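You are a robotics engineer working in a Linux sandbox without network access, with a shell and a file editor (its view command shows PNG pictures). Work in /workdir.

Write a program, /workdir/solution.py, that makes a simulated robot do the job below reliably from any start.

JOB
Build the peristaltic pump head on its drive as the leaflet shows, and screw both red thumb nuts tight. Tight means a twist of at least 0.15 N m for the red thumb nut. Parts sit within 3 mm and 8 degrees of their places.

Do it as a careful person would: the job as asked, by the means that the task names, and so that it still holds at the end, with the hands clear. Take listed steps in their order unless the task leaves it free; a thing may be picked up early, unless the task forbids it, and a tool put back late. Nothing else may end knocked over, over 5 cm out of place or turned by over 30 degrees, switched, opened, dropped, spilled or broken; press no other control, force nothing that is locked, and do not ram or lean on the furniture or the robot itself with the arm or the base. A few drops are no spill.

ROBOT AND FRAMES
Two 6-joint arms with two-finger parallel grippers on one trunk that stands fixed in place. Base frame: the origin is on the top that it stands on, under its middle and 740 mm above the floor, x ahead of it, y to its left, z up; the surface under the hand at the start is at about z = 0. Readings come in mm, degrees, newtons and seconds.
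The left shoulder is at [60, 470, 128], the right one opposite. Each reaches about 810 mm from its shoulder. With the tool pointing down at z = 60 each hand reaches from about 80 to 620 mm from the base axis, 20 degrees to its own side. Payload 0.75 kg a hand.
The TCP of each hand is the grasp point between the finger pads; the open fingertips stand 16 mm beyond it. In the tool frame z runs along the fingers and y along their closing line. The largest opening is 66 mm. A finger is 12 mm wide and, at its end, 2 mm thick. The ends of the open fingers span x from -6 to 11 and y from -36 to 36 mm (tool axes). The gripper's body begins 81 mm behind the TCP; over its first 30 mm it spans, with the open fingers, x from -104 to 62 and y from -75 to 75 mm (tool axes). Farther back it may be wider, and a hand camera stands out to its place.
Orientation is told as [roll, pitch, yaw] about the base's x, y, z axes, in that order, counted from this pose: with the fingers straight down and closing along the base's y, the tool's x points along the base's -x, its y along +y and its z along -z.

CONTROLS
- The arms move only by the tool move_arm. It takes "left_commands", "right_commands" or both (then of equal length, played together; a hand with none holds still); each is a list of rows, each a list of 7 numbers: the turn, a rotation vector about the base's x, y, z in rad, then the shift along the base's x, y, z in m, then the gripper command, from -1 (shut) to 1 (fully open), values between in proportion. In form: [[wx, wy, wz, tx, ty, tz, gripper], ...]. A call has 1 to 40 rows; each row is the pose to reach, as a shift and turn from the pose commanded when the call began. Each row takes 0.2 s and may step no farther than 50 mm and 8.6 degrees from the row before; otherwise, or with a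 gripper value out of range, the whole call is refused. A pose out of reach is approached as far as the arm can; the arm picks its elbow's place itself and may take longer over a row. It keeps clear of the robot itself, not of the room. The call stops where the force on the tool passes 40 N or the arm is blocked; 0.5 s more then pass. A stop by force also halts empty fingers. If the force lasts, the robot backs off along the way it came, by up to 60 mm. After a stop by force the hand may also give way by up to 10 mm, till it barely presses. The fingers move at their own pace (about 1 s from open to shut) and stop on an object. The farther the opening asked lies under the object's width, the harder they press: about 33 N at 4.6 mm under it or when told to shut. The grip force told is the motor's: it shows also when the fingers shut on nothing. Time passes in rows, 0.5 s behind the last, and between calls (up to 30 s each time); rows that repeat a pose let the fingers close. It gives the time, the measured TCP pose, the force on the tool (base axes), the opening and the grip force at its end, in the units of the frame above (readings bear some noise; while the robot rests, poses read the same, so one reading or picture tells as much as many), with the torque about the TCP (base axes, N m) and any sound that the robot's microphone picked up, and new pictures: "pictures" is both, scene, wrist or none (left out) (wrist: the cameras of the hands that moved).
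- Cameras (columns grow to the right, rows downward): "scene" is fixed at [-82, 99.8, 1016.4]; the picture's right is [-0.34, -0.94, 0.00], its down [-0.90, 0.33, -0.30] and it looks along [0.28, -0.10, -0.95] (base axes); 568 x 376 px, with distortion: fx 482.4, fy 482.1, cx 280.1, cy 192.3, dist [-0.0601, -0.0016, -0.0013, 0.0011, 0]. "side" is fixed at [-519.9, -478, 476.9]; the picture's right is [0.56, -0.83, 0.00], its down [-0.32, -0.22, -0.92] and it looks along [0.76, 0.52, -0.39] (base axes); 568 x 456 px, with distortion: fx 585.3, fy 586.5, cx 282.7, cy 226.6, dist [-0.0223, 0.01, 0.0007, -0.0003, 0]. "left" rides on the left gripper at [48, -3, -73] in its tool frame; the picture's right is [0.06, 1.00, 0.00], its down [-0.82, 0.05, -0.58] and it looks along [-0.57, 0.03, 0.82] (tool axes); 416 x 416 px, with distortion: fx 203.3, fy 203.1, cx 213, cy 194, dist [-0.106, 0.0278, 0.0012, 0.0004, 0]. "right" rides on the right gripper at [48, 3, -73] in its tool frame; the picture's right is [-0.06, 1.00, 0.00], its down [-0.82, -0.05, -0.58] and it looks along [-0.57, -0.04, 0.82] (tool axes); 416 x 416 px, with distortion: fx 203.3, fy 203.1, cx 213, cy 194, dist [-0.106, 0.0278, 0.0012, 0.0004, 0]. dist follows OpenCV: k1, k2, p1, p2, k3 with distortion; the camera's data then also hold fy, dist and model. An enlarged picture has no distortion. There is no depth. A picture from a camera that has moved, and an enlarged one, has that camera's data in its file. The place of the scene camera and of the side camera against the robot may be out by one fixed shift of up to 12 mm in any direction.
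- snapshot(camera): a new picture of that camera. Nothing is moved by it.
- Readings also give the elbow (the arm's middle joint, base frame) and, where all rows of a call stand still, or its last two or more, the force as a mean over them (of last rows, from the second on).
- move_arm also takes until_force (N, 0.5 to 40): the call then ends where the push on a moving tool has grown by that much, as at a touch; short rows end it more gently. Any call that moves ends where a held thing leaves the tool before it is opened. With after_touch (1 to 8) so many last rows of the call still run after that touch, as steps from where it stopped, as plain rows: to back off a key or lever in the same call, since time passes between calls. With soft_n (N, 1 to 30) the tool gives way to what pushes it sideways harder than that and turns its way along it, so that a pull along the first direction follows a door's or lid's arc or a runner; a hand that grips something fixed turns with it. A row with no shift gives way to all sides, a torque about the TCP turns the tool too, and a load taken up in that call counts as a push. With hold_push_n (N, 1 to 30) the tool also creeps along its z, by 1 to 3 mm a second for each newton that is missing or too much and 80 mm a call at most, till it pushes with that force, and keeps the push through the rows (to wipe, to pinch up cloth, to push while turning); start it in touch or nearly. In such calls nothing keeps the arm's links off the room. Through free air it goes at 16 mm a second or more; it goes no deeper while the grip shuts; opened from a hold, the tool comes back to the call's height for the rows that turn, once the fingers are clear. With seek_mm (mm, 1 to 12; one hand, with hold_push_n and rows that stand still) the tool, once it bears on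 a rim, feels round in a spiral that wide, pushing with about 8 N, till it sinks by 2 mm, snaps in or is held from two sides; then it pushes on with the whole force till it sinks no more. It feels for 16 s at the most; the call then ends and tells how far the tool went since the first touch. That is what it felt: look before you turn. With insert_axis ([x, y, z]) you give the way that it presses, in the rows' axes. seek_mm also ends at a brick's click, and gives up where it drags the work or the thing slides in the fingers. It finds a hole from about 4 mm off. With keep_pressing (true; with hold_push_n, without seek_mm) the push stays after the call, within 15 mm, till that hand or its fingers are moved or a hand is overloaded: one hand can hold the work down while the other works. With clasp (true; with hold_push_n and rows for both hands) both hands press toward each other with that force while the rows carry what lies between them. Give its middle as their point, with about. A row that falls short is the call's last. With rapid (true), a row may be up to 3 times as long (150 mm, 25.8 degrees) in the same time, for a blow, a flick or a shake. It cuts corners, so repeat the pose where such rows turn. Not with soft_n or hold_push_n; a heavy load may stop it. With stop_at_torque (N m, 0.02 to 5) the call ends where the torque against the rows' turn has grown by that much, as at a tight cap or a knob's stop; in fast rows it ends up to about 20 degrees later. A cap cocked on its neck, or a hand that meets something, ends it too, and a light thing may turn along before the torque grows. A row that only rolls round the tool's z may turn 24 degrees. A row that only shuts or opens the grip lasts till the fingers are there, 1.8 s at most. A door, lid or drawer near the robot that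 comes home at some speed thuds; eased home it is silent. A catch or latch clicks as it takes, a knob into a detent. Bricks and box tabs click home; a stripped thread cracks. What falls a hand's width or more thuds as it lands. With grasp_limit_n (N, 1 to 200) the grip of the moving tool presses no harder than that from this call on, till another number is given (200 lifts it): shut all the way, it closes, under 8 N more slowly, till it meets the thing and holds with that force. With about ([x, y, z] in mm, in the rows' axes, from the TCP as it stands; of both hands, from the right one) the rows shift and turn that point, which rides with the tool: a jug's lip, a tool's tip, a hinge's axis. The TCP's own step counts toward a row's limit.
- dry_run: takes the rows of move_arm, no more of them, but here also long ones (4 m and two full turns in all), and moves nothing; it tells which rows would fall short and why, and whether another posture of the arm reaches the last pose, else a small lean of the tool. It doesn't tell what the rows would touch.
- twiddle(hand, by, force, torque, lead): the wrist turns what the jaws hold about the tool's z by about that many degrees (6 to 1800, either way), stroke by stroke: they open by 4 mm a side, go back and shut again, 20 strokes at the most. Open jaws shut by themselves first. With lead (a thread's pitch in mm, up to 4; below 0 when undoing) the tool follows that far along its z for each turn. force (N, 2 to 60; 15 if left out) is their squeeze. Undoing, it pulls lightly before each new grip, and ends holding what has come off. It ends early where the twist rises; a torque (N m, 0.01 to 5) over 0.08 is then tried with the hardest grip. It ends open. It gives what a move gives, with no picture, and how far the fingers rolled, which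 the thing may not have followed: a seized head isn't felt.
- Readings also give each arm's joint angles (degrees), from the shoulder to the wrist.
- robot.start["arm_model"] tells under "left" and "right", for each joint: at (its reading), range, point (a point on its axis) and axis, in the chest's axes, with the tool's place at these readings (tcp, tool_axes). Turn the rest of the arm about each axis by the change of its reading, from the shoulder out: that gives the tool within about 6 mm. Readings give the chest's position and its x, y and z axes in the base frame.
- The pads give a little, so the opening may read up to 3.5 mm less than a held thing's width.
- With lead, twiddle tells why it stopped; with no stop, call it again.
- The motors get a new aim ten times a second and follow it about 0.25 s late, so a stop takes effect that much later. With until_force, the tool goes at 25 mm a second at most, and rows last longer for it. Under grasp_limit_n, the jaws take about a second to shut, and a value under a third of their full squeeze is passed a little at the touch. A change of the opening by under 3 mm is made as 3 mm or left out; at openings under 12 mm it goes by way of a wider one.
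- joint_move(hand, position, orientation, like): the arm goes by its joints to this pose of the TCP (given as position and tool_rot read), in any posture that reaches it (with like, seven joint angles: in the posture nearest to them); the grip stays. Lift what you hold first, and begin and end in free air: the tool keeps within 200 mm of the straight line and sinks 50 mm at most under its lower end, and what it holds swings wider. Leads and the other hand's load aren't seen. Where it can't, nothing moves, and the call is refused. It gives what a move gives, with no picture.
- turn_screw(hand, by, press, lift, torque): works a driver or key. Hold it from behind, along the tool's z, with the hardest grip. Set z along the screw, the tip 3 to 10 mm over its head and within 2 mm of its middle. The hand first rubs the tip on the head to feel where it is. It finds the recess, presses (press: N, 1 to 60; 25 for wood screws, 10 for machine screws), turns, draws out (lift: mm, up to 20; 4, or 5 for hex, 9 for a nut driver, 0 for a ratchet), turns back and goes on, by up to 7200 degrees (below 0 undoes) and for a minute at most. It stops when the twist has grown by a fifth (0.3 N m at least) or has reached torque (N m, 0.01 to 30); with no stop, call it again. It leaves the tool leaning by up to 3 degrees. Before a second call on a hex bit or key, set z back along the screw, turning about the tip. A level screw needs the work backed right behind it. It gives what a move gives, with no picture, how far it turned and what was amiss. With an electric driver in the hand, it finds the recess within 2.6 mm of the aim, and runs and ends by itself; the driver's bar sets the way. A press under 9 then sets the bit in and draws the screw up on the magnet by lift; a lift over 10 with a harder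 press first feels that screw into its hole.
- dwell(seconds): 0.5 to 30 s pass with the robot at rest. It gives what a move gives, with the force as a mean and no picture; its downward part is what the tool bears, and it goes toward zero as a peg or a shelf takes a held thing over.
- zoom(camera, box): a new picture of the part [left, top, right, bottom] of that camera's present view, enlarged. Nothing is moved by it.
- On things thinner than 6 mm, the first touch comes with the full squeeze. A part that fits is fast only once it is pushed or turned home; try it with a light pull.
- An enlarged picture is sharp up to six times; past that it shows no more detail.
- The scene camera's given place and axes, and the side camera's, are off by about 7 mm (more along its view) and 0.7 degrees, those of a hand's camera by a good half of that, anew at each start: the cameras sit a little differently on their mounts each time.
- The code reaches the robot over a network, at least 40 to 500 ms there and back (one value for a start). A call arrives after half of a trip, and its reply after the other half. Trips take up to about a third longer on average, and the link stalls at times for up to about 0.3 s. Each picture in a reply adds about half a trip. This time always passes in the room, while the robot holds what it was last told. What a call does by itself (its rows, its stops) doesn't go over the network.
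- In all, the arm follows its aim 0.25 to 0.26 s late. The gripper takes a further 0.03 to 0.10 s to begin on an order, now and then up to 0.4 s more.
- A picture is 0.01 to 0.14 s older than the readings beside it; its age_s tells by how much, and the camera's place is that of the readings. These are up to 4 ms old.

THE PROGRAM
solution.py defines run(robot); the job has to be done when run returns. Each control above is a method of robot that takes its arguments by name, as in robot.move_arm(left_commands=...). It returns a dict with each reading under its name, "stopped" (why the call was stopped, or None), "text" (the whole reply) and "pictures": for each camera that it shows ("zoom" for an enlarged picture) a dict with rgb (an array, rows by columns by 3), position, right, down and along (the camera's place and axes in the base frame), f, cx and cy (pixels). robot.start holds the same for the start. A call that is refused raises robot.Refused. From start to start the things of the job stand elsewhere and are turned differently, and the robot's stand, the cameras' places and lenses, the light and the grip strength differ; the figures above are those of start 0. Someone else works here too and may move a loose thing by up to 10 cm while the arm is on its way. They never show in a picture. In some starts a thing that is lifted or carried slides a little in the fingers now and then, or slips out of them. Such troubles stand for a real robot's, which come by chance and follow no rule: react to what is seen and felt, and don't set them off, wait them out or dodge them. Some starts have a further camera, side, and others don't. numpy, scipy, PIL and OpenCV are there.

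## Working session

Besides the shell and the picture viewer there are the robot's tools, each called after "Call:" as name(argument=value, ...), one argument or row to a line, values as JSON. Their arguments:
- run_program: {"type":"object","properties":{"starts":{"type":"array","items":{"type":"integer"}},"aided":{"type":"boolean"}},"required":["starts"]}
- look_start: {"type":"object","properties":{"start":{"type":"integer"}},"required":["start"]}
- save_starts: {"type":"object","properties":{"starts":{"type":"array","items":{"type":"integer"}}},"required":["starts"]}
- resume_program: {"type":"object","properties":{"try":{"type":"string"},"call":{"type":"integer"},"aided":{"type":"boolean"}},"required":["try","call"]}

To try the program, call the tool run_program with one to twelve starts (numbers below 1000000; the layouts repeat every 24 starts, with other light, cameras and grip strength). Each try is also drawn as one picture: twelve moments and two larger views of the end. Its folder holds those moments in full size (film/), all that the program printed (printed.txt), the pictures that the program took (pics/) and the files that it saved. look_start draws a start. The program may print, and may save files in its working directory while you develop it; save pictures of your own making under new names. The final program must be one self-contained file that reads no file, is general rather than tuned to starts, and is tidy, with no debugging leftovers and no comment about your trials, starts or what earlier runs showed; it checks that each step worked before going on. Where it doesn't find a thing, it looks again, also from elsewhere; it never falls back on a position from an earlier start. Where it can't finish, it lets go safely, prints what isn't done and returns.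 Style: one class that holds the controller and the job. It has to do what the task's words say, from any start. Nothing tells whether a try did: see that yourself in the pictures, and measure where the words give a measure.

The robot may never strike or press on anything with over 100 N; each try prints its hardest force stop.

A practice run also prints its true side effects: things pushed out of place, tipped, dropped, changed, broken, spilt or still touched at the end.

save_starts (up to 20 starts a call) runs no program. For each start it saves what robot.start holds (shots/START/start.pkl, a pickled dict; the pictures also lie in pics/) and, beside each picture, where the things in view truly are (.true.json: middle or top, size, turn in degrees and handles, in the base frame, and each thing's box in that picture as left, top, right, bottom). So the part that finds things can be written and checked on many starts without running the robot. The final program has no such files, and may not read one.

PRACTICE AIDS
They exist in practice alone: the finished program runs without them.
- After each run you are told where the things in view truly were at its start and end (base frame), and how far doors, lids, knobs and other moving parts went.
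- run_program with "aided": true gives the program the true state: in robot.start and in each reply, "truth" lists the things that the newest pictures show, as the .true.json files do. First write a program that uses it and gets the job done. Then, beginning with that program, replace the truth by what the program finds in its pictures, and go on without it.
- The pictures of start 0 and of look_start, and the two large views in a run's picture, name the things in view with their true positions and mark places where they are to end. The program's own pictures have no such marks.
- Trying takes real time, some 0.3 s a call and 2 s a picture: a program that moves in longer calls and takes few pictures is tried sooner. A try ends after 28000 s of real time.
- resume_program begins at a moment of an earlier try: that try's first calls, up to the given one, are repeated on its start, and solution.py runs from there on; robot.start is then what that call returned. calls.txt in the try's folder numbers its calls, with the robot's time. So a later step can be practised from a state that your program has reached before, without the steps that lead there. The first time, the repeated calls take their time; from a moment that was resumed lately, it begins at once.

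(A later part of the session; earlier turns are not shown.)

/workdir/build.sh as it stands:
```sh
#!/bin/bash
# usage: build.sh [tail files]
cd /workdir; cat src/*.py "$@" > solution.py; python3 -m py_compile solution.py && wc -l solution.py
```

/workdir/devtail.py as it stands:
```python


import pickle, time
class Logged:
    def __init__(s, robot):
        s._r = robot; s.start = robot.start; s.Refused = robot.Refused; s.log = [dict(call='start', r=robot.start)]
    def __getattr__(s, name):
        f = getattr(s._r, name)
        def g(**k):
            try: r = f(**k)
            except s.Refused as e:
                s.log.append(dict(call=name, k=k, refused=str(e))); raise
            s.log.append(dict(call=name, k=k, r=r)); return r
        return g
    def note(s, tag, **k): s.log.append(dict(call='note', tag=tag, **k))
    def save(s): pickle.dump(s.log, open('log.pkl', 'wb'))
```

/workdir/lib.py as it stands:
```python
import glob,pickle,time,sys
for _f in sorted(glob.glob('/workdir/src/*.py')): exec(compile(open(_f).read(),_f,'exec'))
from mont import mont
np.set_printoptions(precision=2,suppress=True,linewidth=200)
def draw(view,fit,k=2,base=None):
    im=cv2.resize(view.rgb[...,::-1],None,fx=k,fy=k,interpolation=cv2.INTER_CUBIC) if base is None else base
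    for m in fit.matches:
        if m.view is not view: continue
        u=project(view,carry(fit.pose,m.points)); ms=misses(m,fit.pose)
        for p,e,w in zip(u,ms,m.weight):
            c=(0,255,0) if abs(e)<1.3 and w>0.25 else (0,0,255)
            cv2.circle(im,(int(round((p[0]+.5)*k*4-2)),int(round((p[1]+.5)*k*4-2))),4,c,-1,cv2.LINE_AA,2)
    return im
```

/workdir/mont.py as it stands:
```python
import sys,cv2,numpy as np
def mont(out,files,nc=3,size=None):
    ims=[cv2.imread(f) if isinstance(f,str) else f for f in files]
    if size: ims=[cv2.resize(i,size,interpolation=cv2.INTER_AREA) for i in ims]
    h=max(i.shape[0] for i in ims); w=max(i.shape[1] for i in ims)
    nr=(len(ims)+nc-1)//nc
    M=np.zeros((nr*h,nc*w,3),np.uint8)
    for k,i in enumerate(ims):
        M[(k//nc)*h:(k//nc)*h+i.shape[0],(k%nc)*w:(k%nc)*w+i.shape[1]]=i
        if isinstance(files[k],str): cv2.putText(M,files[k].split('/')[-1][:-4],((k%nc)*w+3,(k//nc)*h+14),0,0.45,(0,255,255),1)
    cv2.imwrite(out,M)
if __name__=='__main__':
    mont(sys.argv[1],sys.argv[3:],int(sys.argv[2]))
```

Call:
run_program(
  starts=[0,2,3,4,7,8,10,11,13,18,22,23],
)

```text
start 0: the program ran to its end; ended at 36 s after 25 calls; force stops 0; side effects: none; picture: runs/007_start0/film.png
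truly, at the start (base frame, mm): pump drive middle [170.0, 34.0, 58.0], turned 133.0 degrees; rotor middle [100.0, -216.0, 16.0], turned -48.0 degrees; rotor plate middle [183.0, -220.0, 22.0], turned -82.0 degrees; roller middle [9.0, -228.0, 10.0], turned 84.0 degrees; roller middle [322.0, -139.0, 10.0], turned -126.0 degrees; roller middle [207.0, -308.0, 10.0], turned 178.0 degrees; roller middle [26.0, -78.0, 10.0], turned 92.0 degrees; tube cassette middle [273.0, 300.0, 13.0], turned -115.0 degrees; red thumb nut middle [10.0, 186.0, 7.0], turned 55.0 degrees; red thumb nut middle [252.0, 199.0, 7.0], turned -87.0 degrees; pump head leaflet middle [491.0, 84.0, 133.0], turned -96.0 degrees; rotor rest middle [177.0, -176.0, 9.0], turned -82.0 degrees
truly, at the end (base frame, mm): pump drive middle [170.0, 34.0, 58.0], turned 133.0 degrees; rotor middle [100.0, -216.0, 16.0], turned -48.0 degrees; rotor plate middle [183.0, -220.0, 22.0], turned -82.0 degrees; roller middle [9.0, -228.0, 10.0], turned 84.0 degrees; roller middle [322.0, -139.0, 10.0], turned -126.0 degrees; roller middle [207.0, -308.0, 10.0], turned 178.0 degrees; roller middle [26.0, -78.0, 10.0], turned 92.0 degrees; tube cassette middle [273.0, 300.0, 13.0], turned -115.0 degrees; red thumb nut middle [10.0, 186.0, 7.0], turned 55.0 degrees; red thumb nut middle [252.0, 199.0, 7.0], turned -87.0 degrees; rotor rest middle [177.0, -176.0, 9.0], turned -82.0 degrees; pump head leaflet middle [491.0, 84.0, 133.0], turned -96.0 degrees

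start 2: the program ran to its end; ended at 27 s after 25 calls; force stops 0; side effects: none; picture: runs/007_start2/film.png
truly, at the start (base frame, mm): pump drive middle [149.0, -66.0, 58.0], turned 94.0 degrees; rotor middle [2.0, 128.0, 16.0], turned 111.0 degrees; rotor plate middle [236.0, 230.0, 22.0], turned 93.0 degrees; roller middle [280.0, -106.0, 10.0], turned -178.0 degrees; roller middle [127.0, 71.0, 10.0], turned 13.0 degrees; roller middle [86.0, 260.0, 10.0], turned 160.0 degrees; roller middle [198.0, 354.0, 10.0], turned -91.0 degrees; tube cassette middle [30.0, -284.0, 13.0], turned 116.0 degrees; red thumb nut middle [319.0, -154.0, 7.0], turned -72.0 degrees; red thumb nut middle [210.0, -340.0, 7.0], turned 115.0 degrees; rotor rest middle [238.0, 186.0, 9.0], turned 93.0 degrees
truly, at the end (base frame, mm): pump drive middle [149.0, -66.0, 58.0], turned 94.0 degrees; rotor middle [2.0, 128.0, 16.0], turned 111.0 degrees; rotor plate middle [236.0, 230.0, 22.0], turned 93.0 degrees; roller middle [280.0, -106.0, 10.0], turned -178.0 degrees; roller middle [127.0, 71.0, 10.0], turned 13.0 degrees; roller middle [86.0, 260.0, 10.0], turned 160.0 degrees; roller middle [198.0, 354.0, 10.0], turned -91.0 degrees; tube cassette middle [30.0, -284.0, 13.0], turned 116.0 degrees; red thumb nut middle [319.0, -154.0, 7.0], turned -72.0 degrees; red thumb nut middle [210.0, -340.0, 7.0], turned 115.0 degrees; rotor rest middle [238.0, 186.0, 9.0], turned 93.0 degrees

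start 3: the program ran to its end; ended at 23 s after 25 calls; force stops 0; side effects: none; picture: runs/007_start3/film.png
truly, at the start (base frame, mm): pump drive middle [190.0, -8.0, 58.0], turned -91.0 degrees; rotor middle [-39.0, -278.0, 16.0], turned -98.0 degrees; rotor plate middle [204.0, -237.0, 22.0], turned -105.0 degrees; roller middle [-82.0, -62.0, 10.0], turned 116.0 degrees; roller middle [119.0, -237.0, 10.0], turned -113.0 degrees; roller middle [16.0, -77.0, 10.0], turned 163.0 degrees; roller middle [98.0, -279.0, 10.0], turned -123.0 degrees; tube cassette middle [147.0, 216.0, 13.0], turned 133.0 degrees; red thumb nut middle [78.0, -2.0, 7.0], turned -156.0 degrees; red thumb nut middle [-54.0, 141.0, 7.0], turned 25.0 degrees
truly, at the end (base frame, mm): pump drive middle [190.0, -8.0, 58.0], turned -91.0 degrees; rotor middle [-39.0, -278.0, 16.0], turned -98.0 degrees; rotor plate middle [204.0, -237.0, 22.0], turned -105.0 degrees; roller middle [-82.0, -62.0, 10.0], turned 116.0 degrees; roller middle [119.0, -237.0, 10.0], turned -113.0 degrees; roller middle [16.0, -77.0, 10.0], turned 163.0 degrees; roller middle [98.0, -279.0, 10.0], turned -123.0 degrees; tube cassette middle [147.0, 216.0, 13.0], turned 133.0 degrees; red thumb nut middle [78.0, -2.0, 7.0], turned -156.0 degrees; red thumb nut middle [-54.0, 141.0, 7.0], turned 25.0 degrees; rotor rest middle [215.0, -195.0, 9.0], turned -105.0 degrees; pump head leaflet middle [451.0, -56.0, 133.0], turned -86.0 degrees

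start 4: the program ran to its end; ended at 25 s after 25 calls; force stops 0; side effects: none; picture: runs/007_start4/film.png
truly, at the start (base frame, mm): pump drive middle [276.0, 93.0, 58.0], turned 1.0 degrees; rotor middle [122.0, -23.0, 24.0], turned -95.0 degrees; rotor plate middle [285.0, -185.0, 22.0], turned -69.0 degrees; roller middle [65.0, -89.0, 10.0], turned 81.0 degrees; roller middle [74.0, -284.0, 10.0], turned 18.0 degrees; roller middle [48.0, -230.0, 10.0], turned -175.0 degrees; roller middle [216.0, -317.0, 10.0], turned 16.0 degrees; tube cassette middle [53.0, 228.0, 13.0], turned 22.0 degrees; red thumb nut middle [158.0, 194.0, 7.0], turned 145.0 degrees; red thumb nut middle [153.0, -18.0, 7.0], turned -81.0 degrees; pump head leaflet middle [476.0, -40.0, 133.0], turned -89.0 degrees; rotor rest middle [269.0, -144.0, 9.0], turned -69.0 degrees
truly, at the end (base frame, mm): pump drive middle [276.0, 93.0, 58.0], turned 1.0 degrees; rotor middle [122.0, -23.0, 24.0], turned -95.0 degrees; rotor plate middle [285.0, -185.0, 22.0], turned -69.0 degrees; roller middle [65.0, -89.0, 10.0], turned 81.0 degrees; roller middle [74.0, -284.0, 10.0], turned 18.0 degrees; roller middle [48.0, -230.0, 10.0], turned -175.0 degrees; roller middle [216.0, -317.0, 10.0], turned 16.0 degrees; tube cassette middle [53.0, 228.0, 13.0], turned 22.0 degrees; red thumb nut middle [158.0, 194.0, 7.0], turned 145.0 degrees; red thumb nut middle [153.0, -18.0, 7.0], turned -81.0 degrees; rotor rest middle [269.0, -144.0, 9.0], turned -69.0 degrees

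start 7: the program ran to its end; ended at 32 s after 25 calls; force stops 0; side effects: none; picture: runs/007_start7/film.png
truly, at the start (base frame, mm): pump drive middle [194.0, 60.0, 58.0], turned -90.0 degrees; rotor middle [36.0, -147.0, 16.0], turned -16.0 degrees; rotor plate middle [200.0, -210.0, 22.0], turned -88.0 degrees; roller middle [131.0, -48.0, 10.0], turned 167.0 degrees; roller middle [117.0, -291.0, 10.0], turned 79.0 degrees; roller middle [285.0, -80.0, 10.0], turned -177.0 degrees; roller middle [253.0, -290.0, 10.0], turned -171.0 degrees; tube cassette middle [164.0, 275.0, 13.0], turned -136.0 degrees; red thumb nut middle [53.0, 310.0, 7.0], turned 111.0 degrees; red thumb nut middle [126.0, -85.0, 7.0], turned 79.0 degrees; pump head leaflet middle [442.0, -37.0, 133.0], turned -89.0 degrees; rotor rest middle [198.0, -166.0, 9.0], turned -88.0 degrees
truly, at the end (base frame, mm): pump drive middle [194.0, 60.0, 58.0], turned -90.0 degrees; rotor middle [36.0, -147.0, 16.0], turned -16.0 degrees; rotor plate middle [200.0, -210.0, 22.0], turned -88.0 degrees; roller middle [131.0, -48.0, 10.0], turned 167.0 degrees; roller middle [117.0, -291.0, 10.0], turned 79.0 degrees; roller middle [285.0, -80.0, 10.0], turned -177.0 degrees; roller middle [253.0, -290.0, 10.0], turned -171.0 degrees; tube cassette middle [164.0, 275.0, 13.0], turned -136.0 degrees; red thumb nut middle [53.0, 310.0, 7.0], turned 111.0 degrees; red thumb nut middle [126.0, -85.0, 7.0], turned 79.0 degrees; rotor rest middle [198.0, -166.0, 9.0], turned -88.0 degrees

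start 8: the program ran to its end; ended at 30 s after 25 calls; force stops 0; side effects: none; picture: runs/007_start8/film.png
truly, at the start (base frame, mm): pump drive middle [225.0, 49.0, 58.0], turned -9.0 degrees; rotor middle [129.0, -98.0, 25.0], turned 28.0 degrees; rotor plate middle [183.0, -194.0, 22.0], turned -84.0 degrees; roller middle [38.0, -108.0, 10.0], turned 14.0 degrees; roller middle [326.0, -281.0, 10.0], turned 90.0 degrees; roller middle [97.0, -318.0, 10.0], turned 171.0 degrees; roller middle [278.0, -243.0, 10.0], turned -168.0 degrees; tube cassette middle [105.0, 238.0, 13.0], turned -174.0 degrees; red thumb nut middle [20.0, 141.0, 7.0], turned 86.0 degrees; red thumb nut middle [191.0, 229.0, 7.0], turned -144.0 degrees; pump head leaflet middle [425.0, 42.0, 133.0], turned -90.0 degrees; rotor rest middle [178.0, -151.0, 9.0], turned -84.0 degrees
truly, at the end (base frame, mm): pump drive middle [225.0, 49.0, 58.0], turned -9.0 degrees; rotor middle [129.0, -98.0, 25.0], turned 28.0 degrees; rotor plate middle [183.0, -194.0, 22.0], turned -84.0 degrees; roller middle [38.0, -108.0, 10.0], turned 14.0 degrees; roller middle [326.0, -281.0, 10.0], turned 90.0 degrees; roller middle [97.0, -318.0, 10.0], turned 171.0 degrees; roller middle [278.0, -243.0, 10.0], turned -168.0 degrees; tube cassette middle [105.0, 238.0, 13.0], turned -174.0 degrees; red thumb nut middle [20.0, 141.0, 7.0], turned 86.0 degrees; red thumb nut middle [191.0, 229.0, 7.0], turned -144.0 degrees; rotor rest middle [178.0, -151.0, 9.0], turned -84.0 degrees; pump head leaflet middle [425.0, 42.0, 133.0], turned -90.0 degrees

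start 10: the program ran to its end; ended at 30 s after 25 calls; force stops 0; side effects: none; picture: runs/007_start10/film.png
truly, at the start (base frame, mm): pump drive middle [223.0, 10.0, 58.0], turned -103.0 degrees; rotor middle [251.0, -346.0, 25.0], turned 170.0 degrees; rotor plate middle [173.0, -223.0, 22.0], turned -90.0 degrees; roller middle [286.0, -349.0, 10.0], turned -43.0 degrees; roller middle [35.0, -267.0, 10.0], turned -26.0 degrees; roller middle [115.0, -325.0, 10.0], turned 44.0 degrees; roller middle [4.0, -105.0, 10.0], turned 86.0 degrees; tube cassette middle [100.0, 218.0, 13.0], turned 87.0 degrees; red thumb nut middle [250.0, 193.0, 7.0], turned 175.0 degrees; red thumb nut middle [6.0, 125.0, 7.0], turned -179.0 degrees; rotor rest middle [173.0, -179.0, 9.0], turned -90.0 degrees
truly, at the end (base frame, mm): pump drive middle [223.0, 10.0, 58.0], turned -103.0 degrees; rotor middle [251.0, -346.0, 25.0], turned 170.0 degrees; rotor plate middle [173.0, -223.0, 22.0], turned -90.0 degrees; roller middle [286.0, -349.0, 10.0], turned -43.0 degrees; roller middle [35.0, -267.0, 10.0], turned -26.0 degrees; roller middle [115.0, -325.0, 10.0], turned 44.0 degrees; roller middle [4.0, -105.0, 10.0], turned 86.0 degrees; tube cassette middle [100.0, 218.0, 13.0], turned 87.0 degrees; red thumb nut middle [250.0, 193.0, 7.0], turned 175.0 degrees; red thumb nut middle [6.0, 125.0, 7.0], turned -179.0 degrees; rotor rest middle [173.0, -179.0, 9.0], turned -90.0 degrees

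start 11: the program ran to its end; ended at 31 s after 25 calls; force stops 0; side effects: none; picture: runs/007_start11/film.png
truly, at the start (base frame, mm): pump drive middle [190.0, 75.0, 58.0], turned 0.0 degrees; rotor middle [-17.0, -157.0, 16.0], turned 179.0 degrees; rotor plate middle [253.0, -218.0, 22.0], turned -103.0 degrees; roller middle [108.0, -148.0, 10.0], turned -52.0 degrees; roller middle [130.0, -55.0, 10.0], turned 82.0 degrees; roller middle [298.0, -324.0, 10.0], turned 179.0 degrees; roller middle [2.0, -253.0, 10.0], turned 94.0 degrees; tube cassette middle [99.0, 281.0, 13.0], turned -172.0 degrees; red thumb nut middle [188.0, 189.0, 7.0], turned 32.0 degrees; red thumb nut middle [297.0, 315.0, 7.0], turned -158.0 degrees; rotor rest middle [263.0, -175.0, 9.0], turned -103.0 degrees; pump head leaflet middle [463.0, 137.0, 133.0], turned -89.0 degrees
truly, at the end (base frame, mm): pump drive middle [190.0, 75.0, 58.0], turned 0.0 degrees; rotor middle [-17.0, -157.0, 16.0], turned 179.0 degrees; rotor plate middle [253.0, -218.0, 22.0], turned -103.0 degrees; roller middle [108.0, -148.0, 10.0], turned -52.0 degrees; roller middle [130.0, -55.0, 10.0], turned 82.0 degrees; roller middle [298.0, -324.0, 10.0], turned 179.0 degrees; roller middle [2.0, -253.0, 10.0], turned 94.0 degrees; tube cassette middle [99.0, 281.0, 13.0], turned -172.0 degrees; red thumb nut middle [188.0, 189.0, 7.0], turned 32.0 degrees; red thumb nut middle [297.0, 315.0, 7.0], turned -158.0 degrees; rotor rest middle [263.0, -175.0, 9.0], turned -103.0 degrees; pump head leaflet middle [463.0, 137.0, 133.0], turned -89.0 degrees

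start 13: the program ran to its end; ended at 24 s after 25 calls; force stops 0; side effects: none; picture: runs/007_start13/film.png
truly, at the start (base frame, mm): pump drive middle [266.0, 106.0, 58.0], turned 16.0 degrees; rotor middle [162.0, -317.0, 16.0], turned 9.0 degrees; rotor plate middle [90.0, -171.0, 22.0], turned -91.0 degrees; roller middle [82.0, -314.0, 10.0], turned 135.0 degrees; roller middle [100.0, 135.0, 10.0], turned 6.0 degrees; roller middle [190.0, -115.0, 10.0], turned -3.0 degrees; roller middle [206.0, -26.0, 10.0], turned -53.0 degrees; tube cassette middle [217.0, 313.0, 13.0], turned 75.0 degrees; red thumb nut middle [116.0, 199.0, 7.0], turned -48.0 degrees; red thumb nut middle [90.0, 97.0, 7.0], turned 166.0 degrees; pump head leaflet middle [500.0, 74.0, 133.0], turned -86.0 degrees
truly, at the end (base frame, mm): pump drive middle [266.0, 106.0, 58.0], turned 16.0 degrees; rotor middle [162.0, -317.0, 16.0], turned 9.0 degrees; rotor plate middle [90.0, -171.0, 22.0], turned -91.0 degrees; roller middle [82.0, -314.0, 10.0], turned 135.0 degrees; roller middle [100.0, 135.0, 10.0], turned 6.0 degrees; roller middle [190.0, -115.0, 10.0], turned -3.0 degrees; roller middle [206.0, -26.0, 10.0], turned -53.0 degrees; tube cassette middle [217.0, 313.0, 13.0], turned 75.0 degrees; red thumb nut middle [116.0, 199.0, 7.0], turned -48.0 degrees; red thumb nut middle [90.0, 97.0, 7.0], turned 166.0 degrees; rotor rest middle [90.0, -127.0, 9.0], turned -91.0 degrees

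start 18: the program ran to its end; ended at 30 s after 25 calls; force stops 0; side effects: none; picture: runs/007_start18/film.png
truly, at the start (base frame, mm): pump drive middle [267.0, 123.0, 58.0], turned -4.0 degrees; rotor middle [289.0, -95.0, 16.0], turned -134.0 degrees; rotor plate middle [191.0, -127.0, 22.0], turned -76.0 degrees; roller middle [156.0, 58.0, 10.0], turned -113.0 degrees; roller middle [95.0, -241.0, 10.0], turned -42.0 degrees; roller middle [64.0, -120.0, 10.0], turned 179.0 degrees; roller middle [82.0, -172.0, 10.0], turned 14.0 degrees; tube cassette middle [60.0, 171.0, 13.0], turned 9.0 degrees; red thumb nut middle [18.0, 277.0, 7.0], turned 3.0 degrees; red thumb nut middle [248.0, 327.0, 7.0], turned -2.0 degrees; pump head leaflet middle [459.0, 65.0, 133.0], turned -89.0 degrees; rotor rest middle [181.0, -84.0, 9.0], turned -76.0 degrees
truly, at the end (base frame, mm): pump drive middle [267.0, 123.0, 58.0], turned -4.0 degrees; rotor middle [289.0, -95.0, 16.0], turned -134.0 degrees; rotor plate middle [191.0, -127.0, 22.0], turned -76.0 degrees; roller middle [156.0, 58.0, 10.0], turned -113.0 degrees; roller middle [95.0, -241.0, 10.0], turned -42.0 degrees; roller middle [64.0, -120.0, 10.0], turned 179.0 degrees; roller middle [82.0, -172.0, 10.0], turned 14.0 degrees; tube cassette middle [60.0, 171.0, 13.0], turned 9.0 degrees; red thumb nut middle [18.0, 277.0, 7.0], turned 3.0 degrees; red thumb nut middle [248.0, 327.0, 7.0], turned -2.0 degrees; rotor rest middle [181.0, -84.0, 9.0], turned -76.0 degrees; pump head leaflet middle [459.0, 65.0, 133.0], turned -89.0 degrees

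start 22: the program ran to its end; ended at 32 s after 25 calls; force stops 0; side effects: none; picture: runs/007_start22/film.png
truly, at the start (base frame, mm): pump drive middle [149.0, 96.0, 58.0], turned -170.0 degrees; rotor middle [58.0, -312.0, 29.0], turned -8.0 degrees; rotor plate middle [260.0, -217.0, 22.0], turned -84.0 degrees; roller middle [122.0, 222.0, 10.0], turned -120.0 degrees; roller middle [164.0, -73.0, 10.0], turned 23.0 degrees; roller middle [65.0, -293.0, 10.0], turned -175.0 degrees; roller middle [300.0, 19.0, 10.0], turned 66.0 degrees; tube cassette middle [240.0, 284.0, 13.0], turned -104.0 degrees; red thumb nut middle [294.0, 115.0, 7.0], turned 3.0 degrees; red thumb nut middle [112.0, -62.0, 7.0], turned 130.0 degrees; pump head leaflet middle [436.0, 51.0, 133.0], turned -87.0 degrees; rotor rest middle [255.0, -173.0, 9.0], turned -84.0 degrees
truly, at the end (base frame, mm): pump drive middle [149.0, 96.0, 58.0], turned -170.0 degrees; rotor middle [58.0, -312.0, 29.0], turned -8.0 degrees; rotor plate middle [260.0, -217.0, 22.0], turned -84.0 degrees; roller middle [122.0, 222.0, 10.0], turned -120.0 degrees; roller middle [164.0, -73.0, 10.0], turned 23.0 degrees; roller middle [65.0, -293.0, 10.0], turned -175.0 degrees; roller middle [300.0, 19.0, 10.0], turned 66.0 degrees; tube cassette middle [240.0, 284.0, 13.0], turned -104.0 degrees; red thumb nut middle [294.0, 115.0, 7.0], turned 3.0 degrees; red thumb nut middle [112.0, -62.0, 7.0], turned 130.0 degrees; rotor rest middle [255.0, -173.0, 9.0], turned -84.0 degrees; pump head leaflet middle [436.0, 51.0, 133.0], turned -87.0 degrees

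start 23: the program ran to its end; ended at 26 s after 25 calls; force stops 0; side effects: none; picture: runs/007_start23/film.png
truly, at the start (base frame, mm): pump drive middle [216.0, -50.0, 58.0], turned -122.0 degrees; rotor middle [61.0, -330.0, 29.0], turned 57.0 degrees; rotor plate middle [208.0, -302.0, 22.0], turned -89.0 degrees; roller middle [65.0, 69.0, 10.0], turned 175.0 degrees; roller middle [72.0, -170.0, 10.0], turned -99.0 degrees; roller middle [69.0, -310.0, 10.0], turned -172.0 degrees; roller middle [280.0, -437.0, 10.0], turned -10.0 degrees; tube cassette middle [266.0, 155.0, 13.0], turned 80.0 degrees; red thumb nut middle [77.0, 148.0, 7.0], turned -138.0 degrees; red thumb nut middle [107.0, 355.0, 7.0], turned 32.0 degrees; rotor rest middle [207.0, -258.0, 9.0], turned -89.0 degrees; pump head leaflet middle [478.0, -82.0, 133.0], turned -86.0 degrees
truly, at the end (base frame, mm): pump drive middle [216.0, -50.0, 58.0], turned -122.0 degrees; rotor middle [61.0, -330.0, 29.0], turned 57.0 degrees; rotor plate middle [208.0, -302.0, 22.0], turned -89.0 degrees; roller middle [65.0, 69.0, 10.0], turned 175.0 degrees; roller middle [72.0, -170.0, 10.0], turned -99.0 degrees; roller middle [69.0, -310.0, 10.0], turned -172.0 degrees; roller middle [280.0, -437.0, 10.0], turned -10.0 degrees; tube cassette middle [266.0, 155.0, 13.0], turned 80.0 degrees; red thumb nut middle [77.0, 148.0, 7.0], turned -138.0 degrees; red thumb nut middle [107.0, 355.0, 7.0], turned 32.0 degrees; rotor rest middle [207.0, -258.0, 9.0], turned -89.0 degrees; pump head leaflet middle [478.0, -82.0, 133.0], turned -86.0 degrees
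```

```bash
cd /workdir && export OMP_NUM_THREADS=1
cat > t3.py <<'E'
from lib import *
ims=[]
for s in (0,2,3,10,22):
    L=pickle.load(open(f'runs/007_start{s}/log.pkl','rb'))
    for i,e in enumerate(L):
        if e.get('tag')=='survey': ims.append(L[i+1]['r']['pictures'][e['hand']]['rgb'][...,::-1])
mont('/tmp/m.png',ims,4)
E
python3 t3.py
```

```text
(no output)
```

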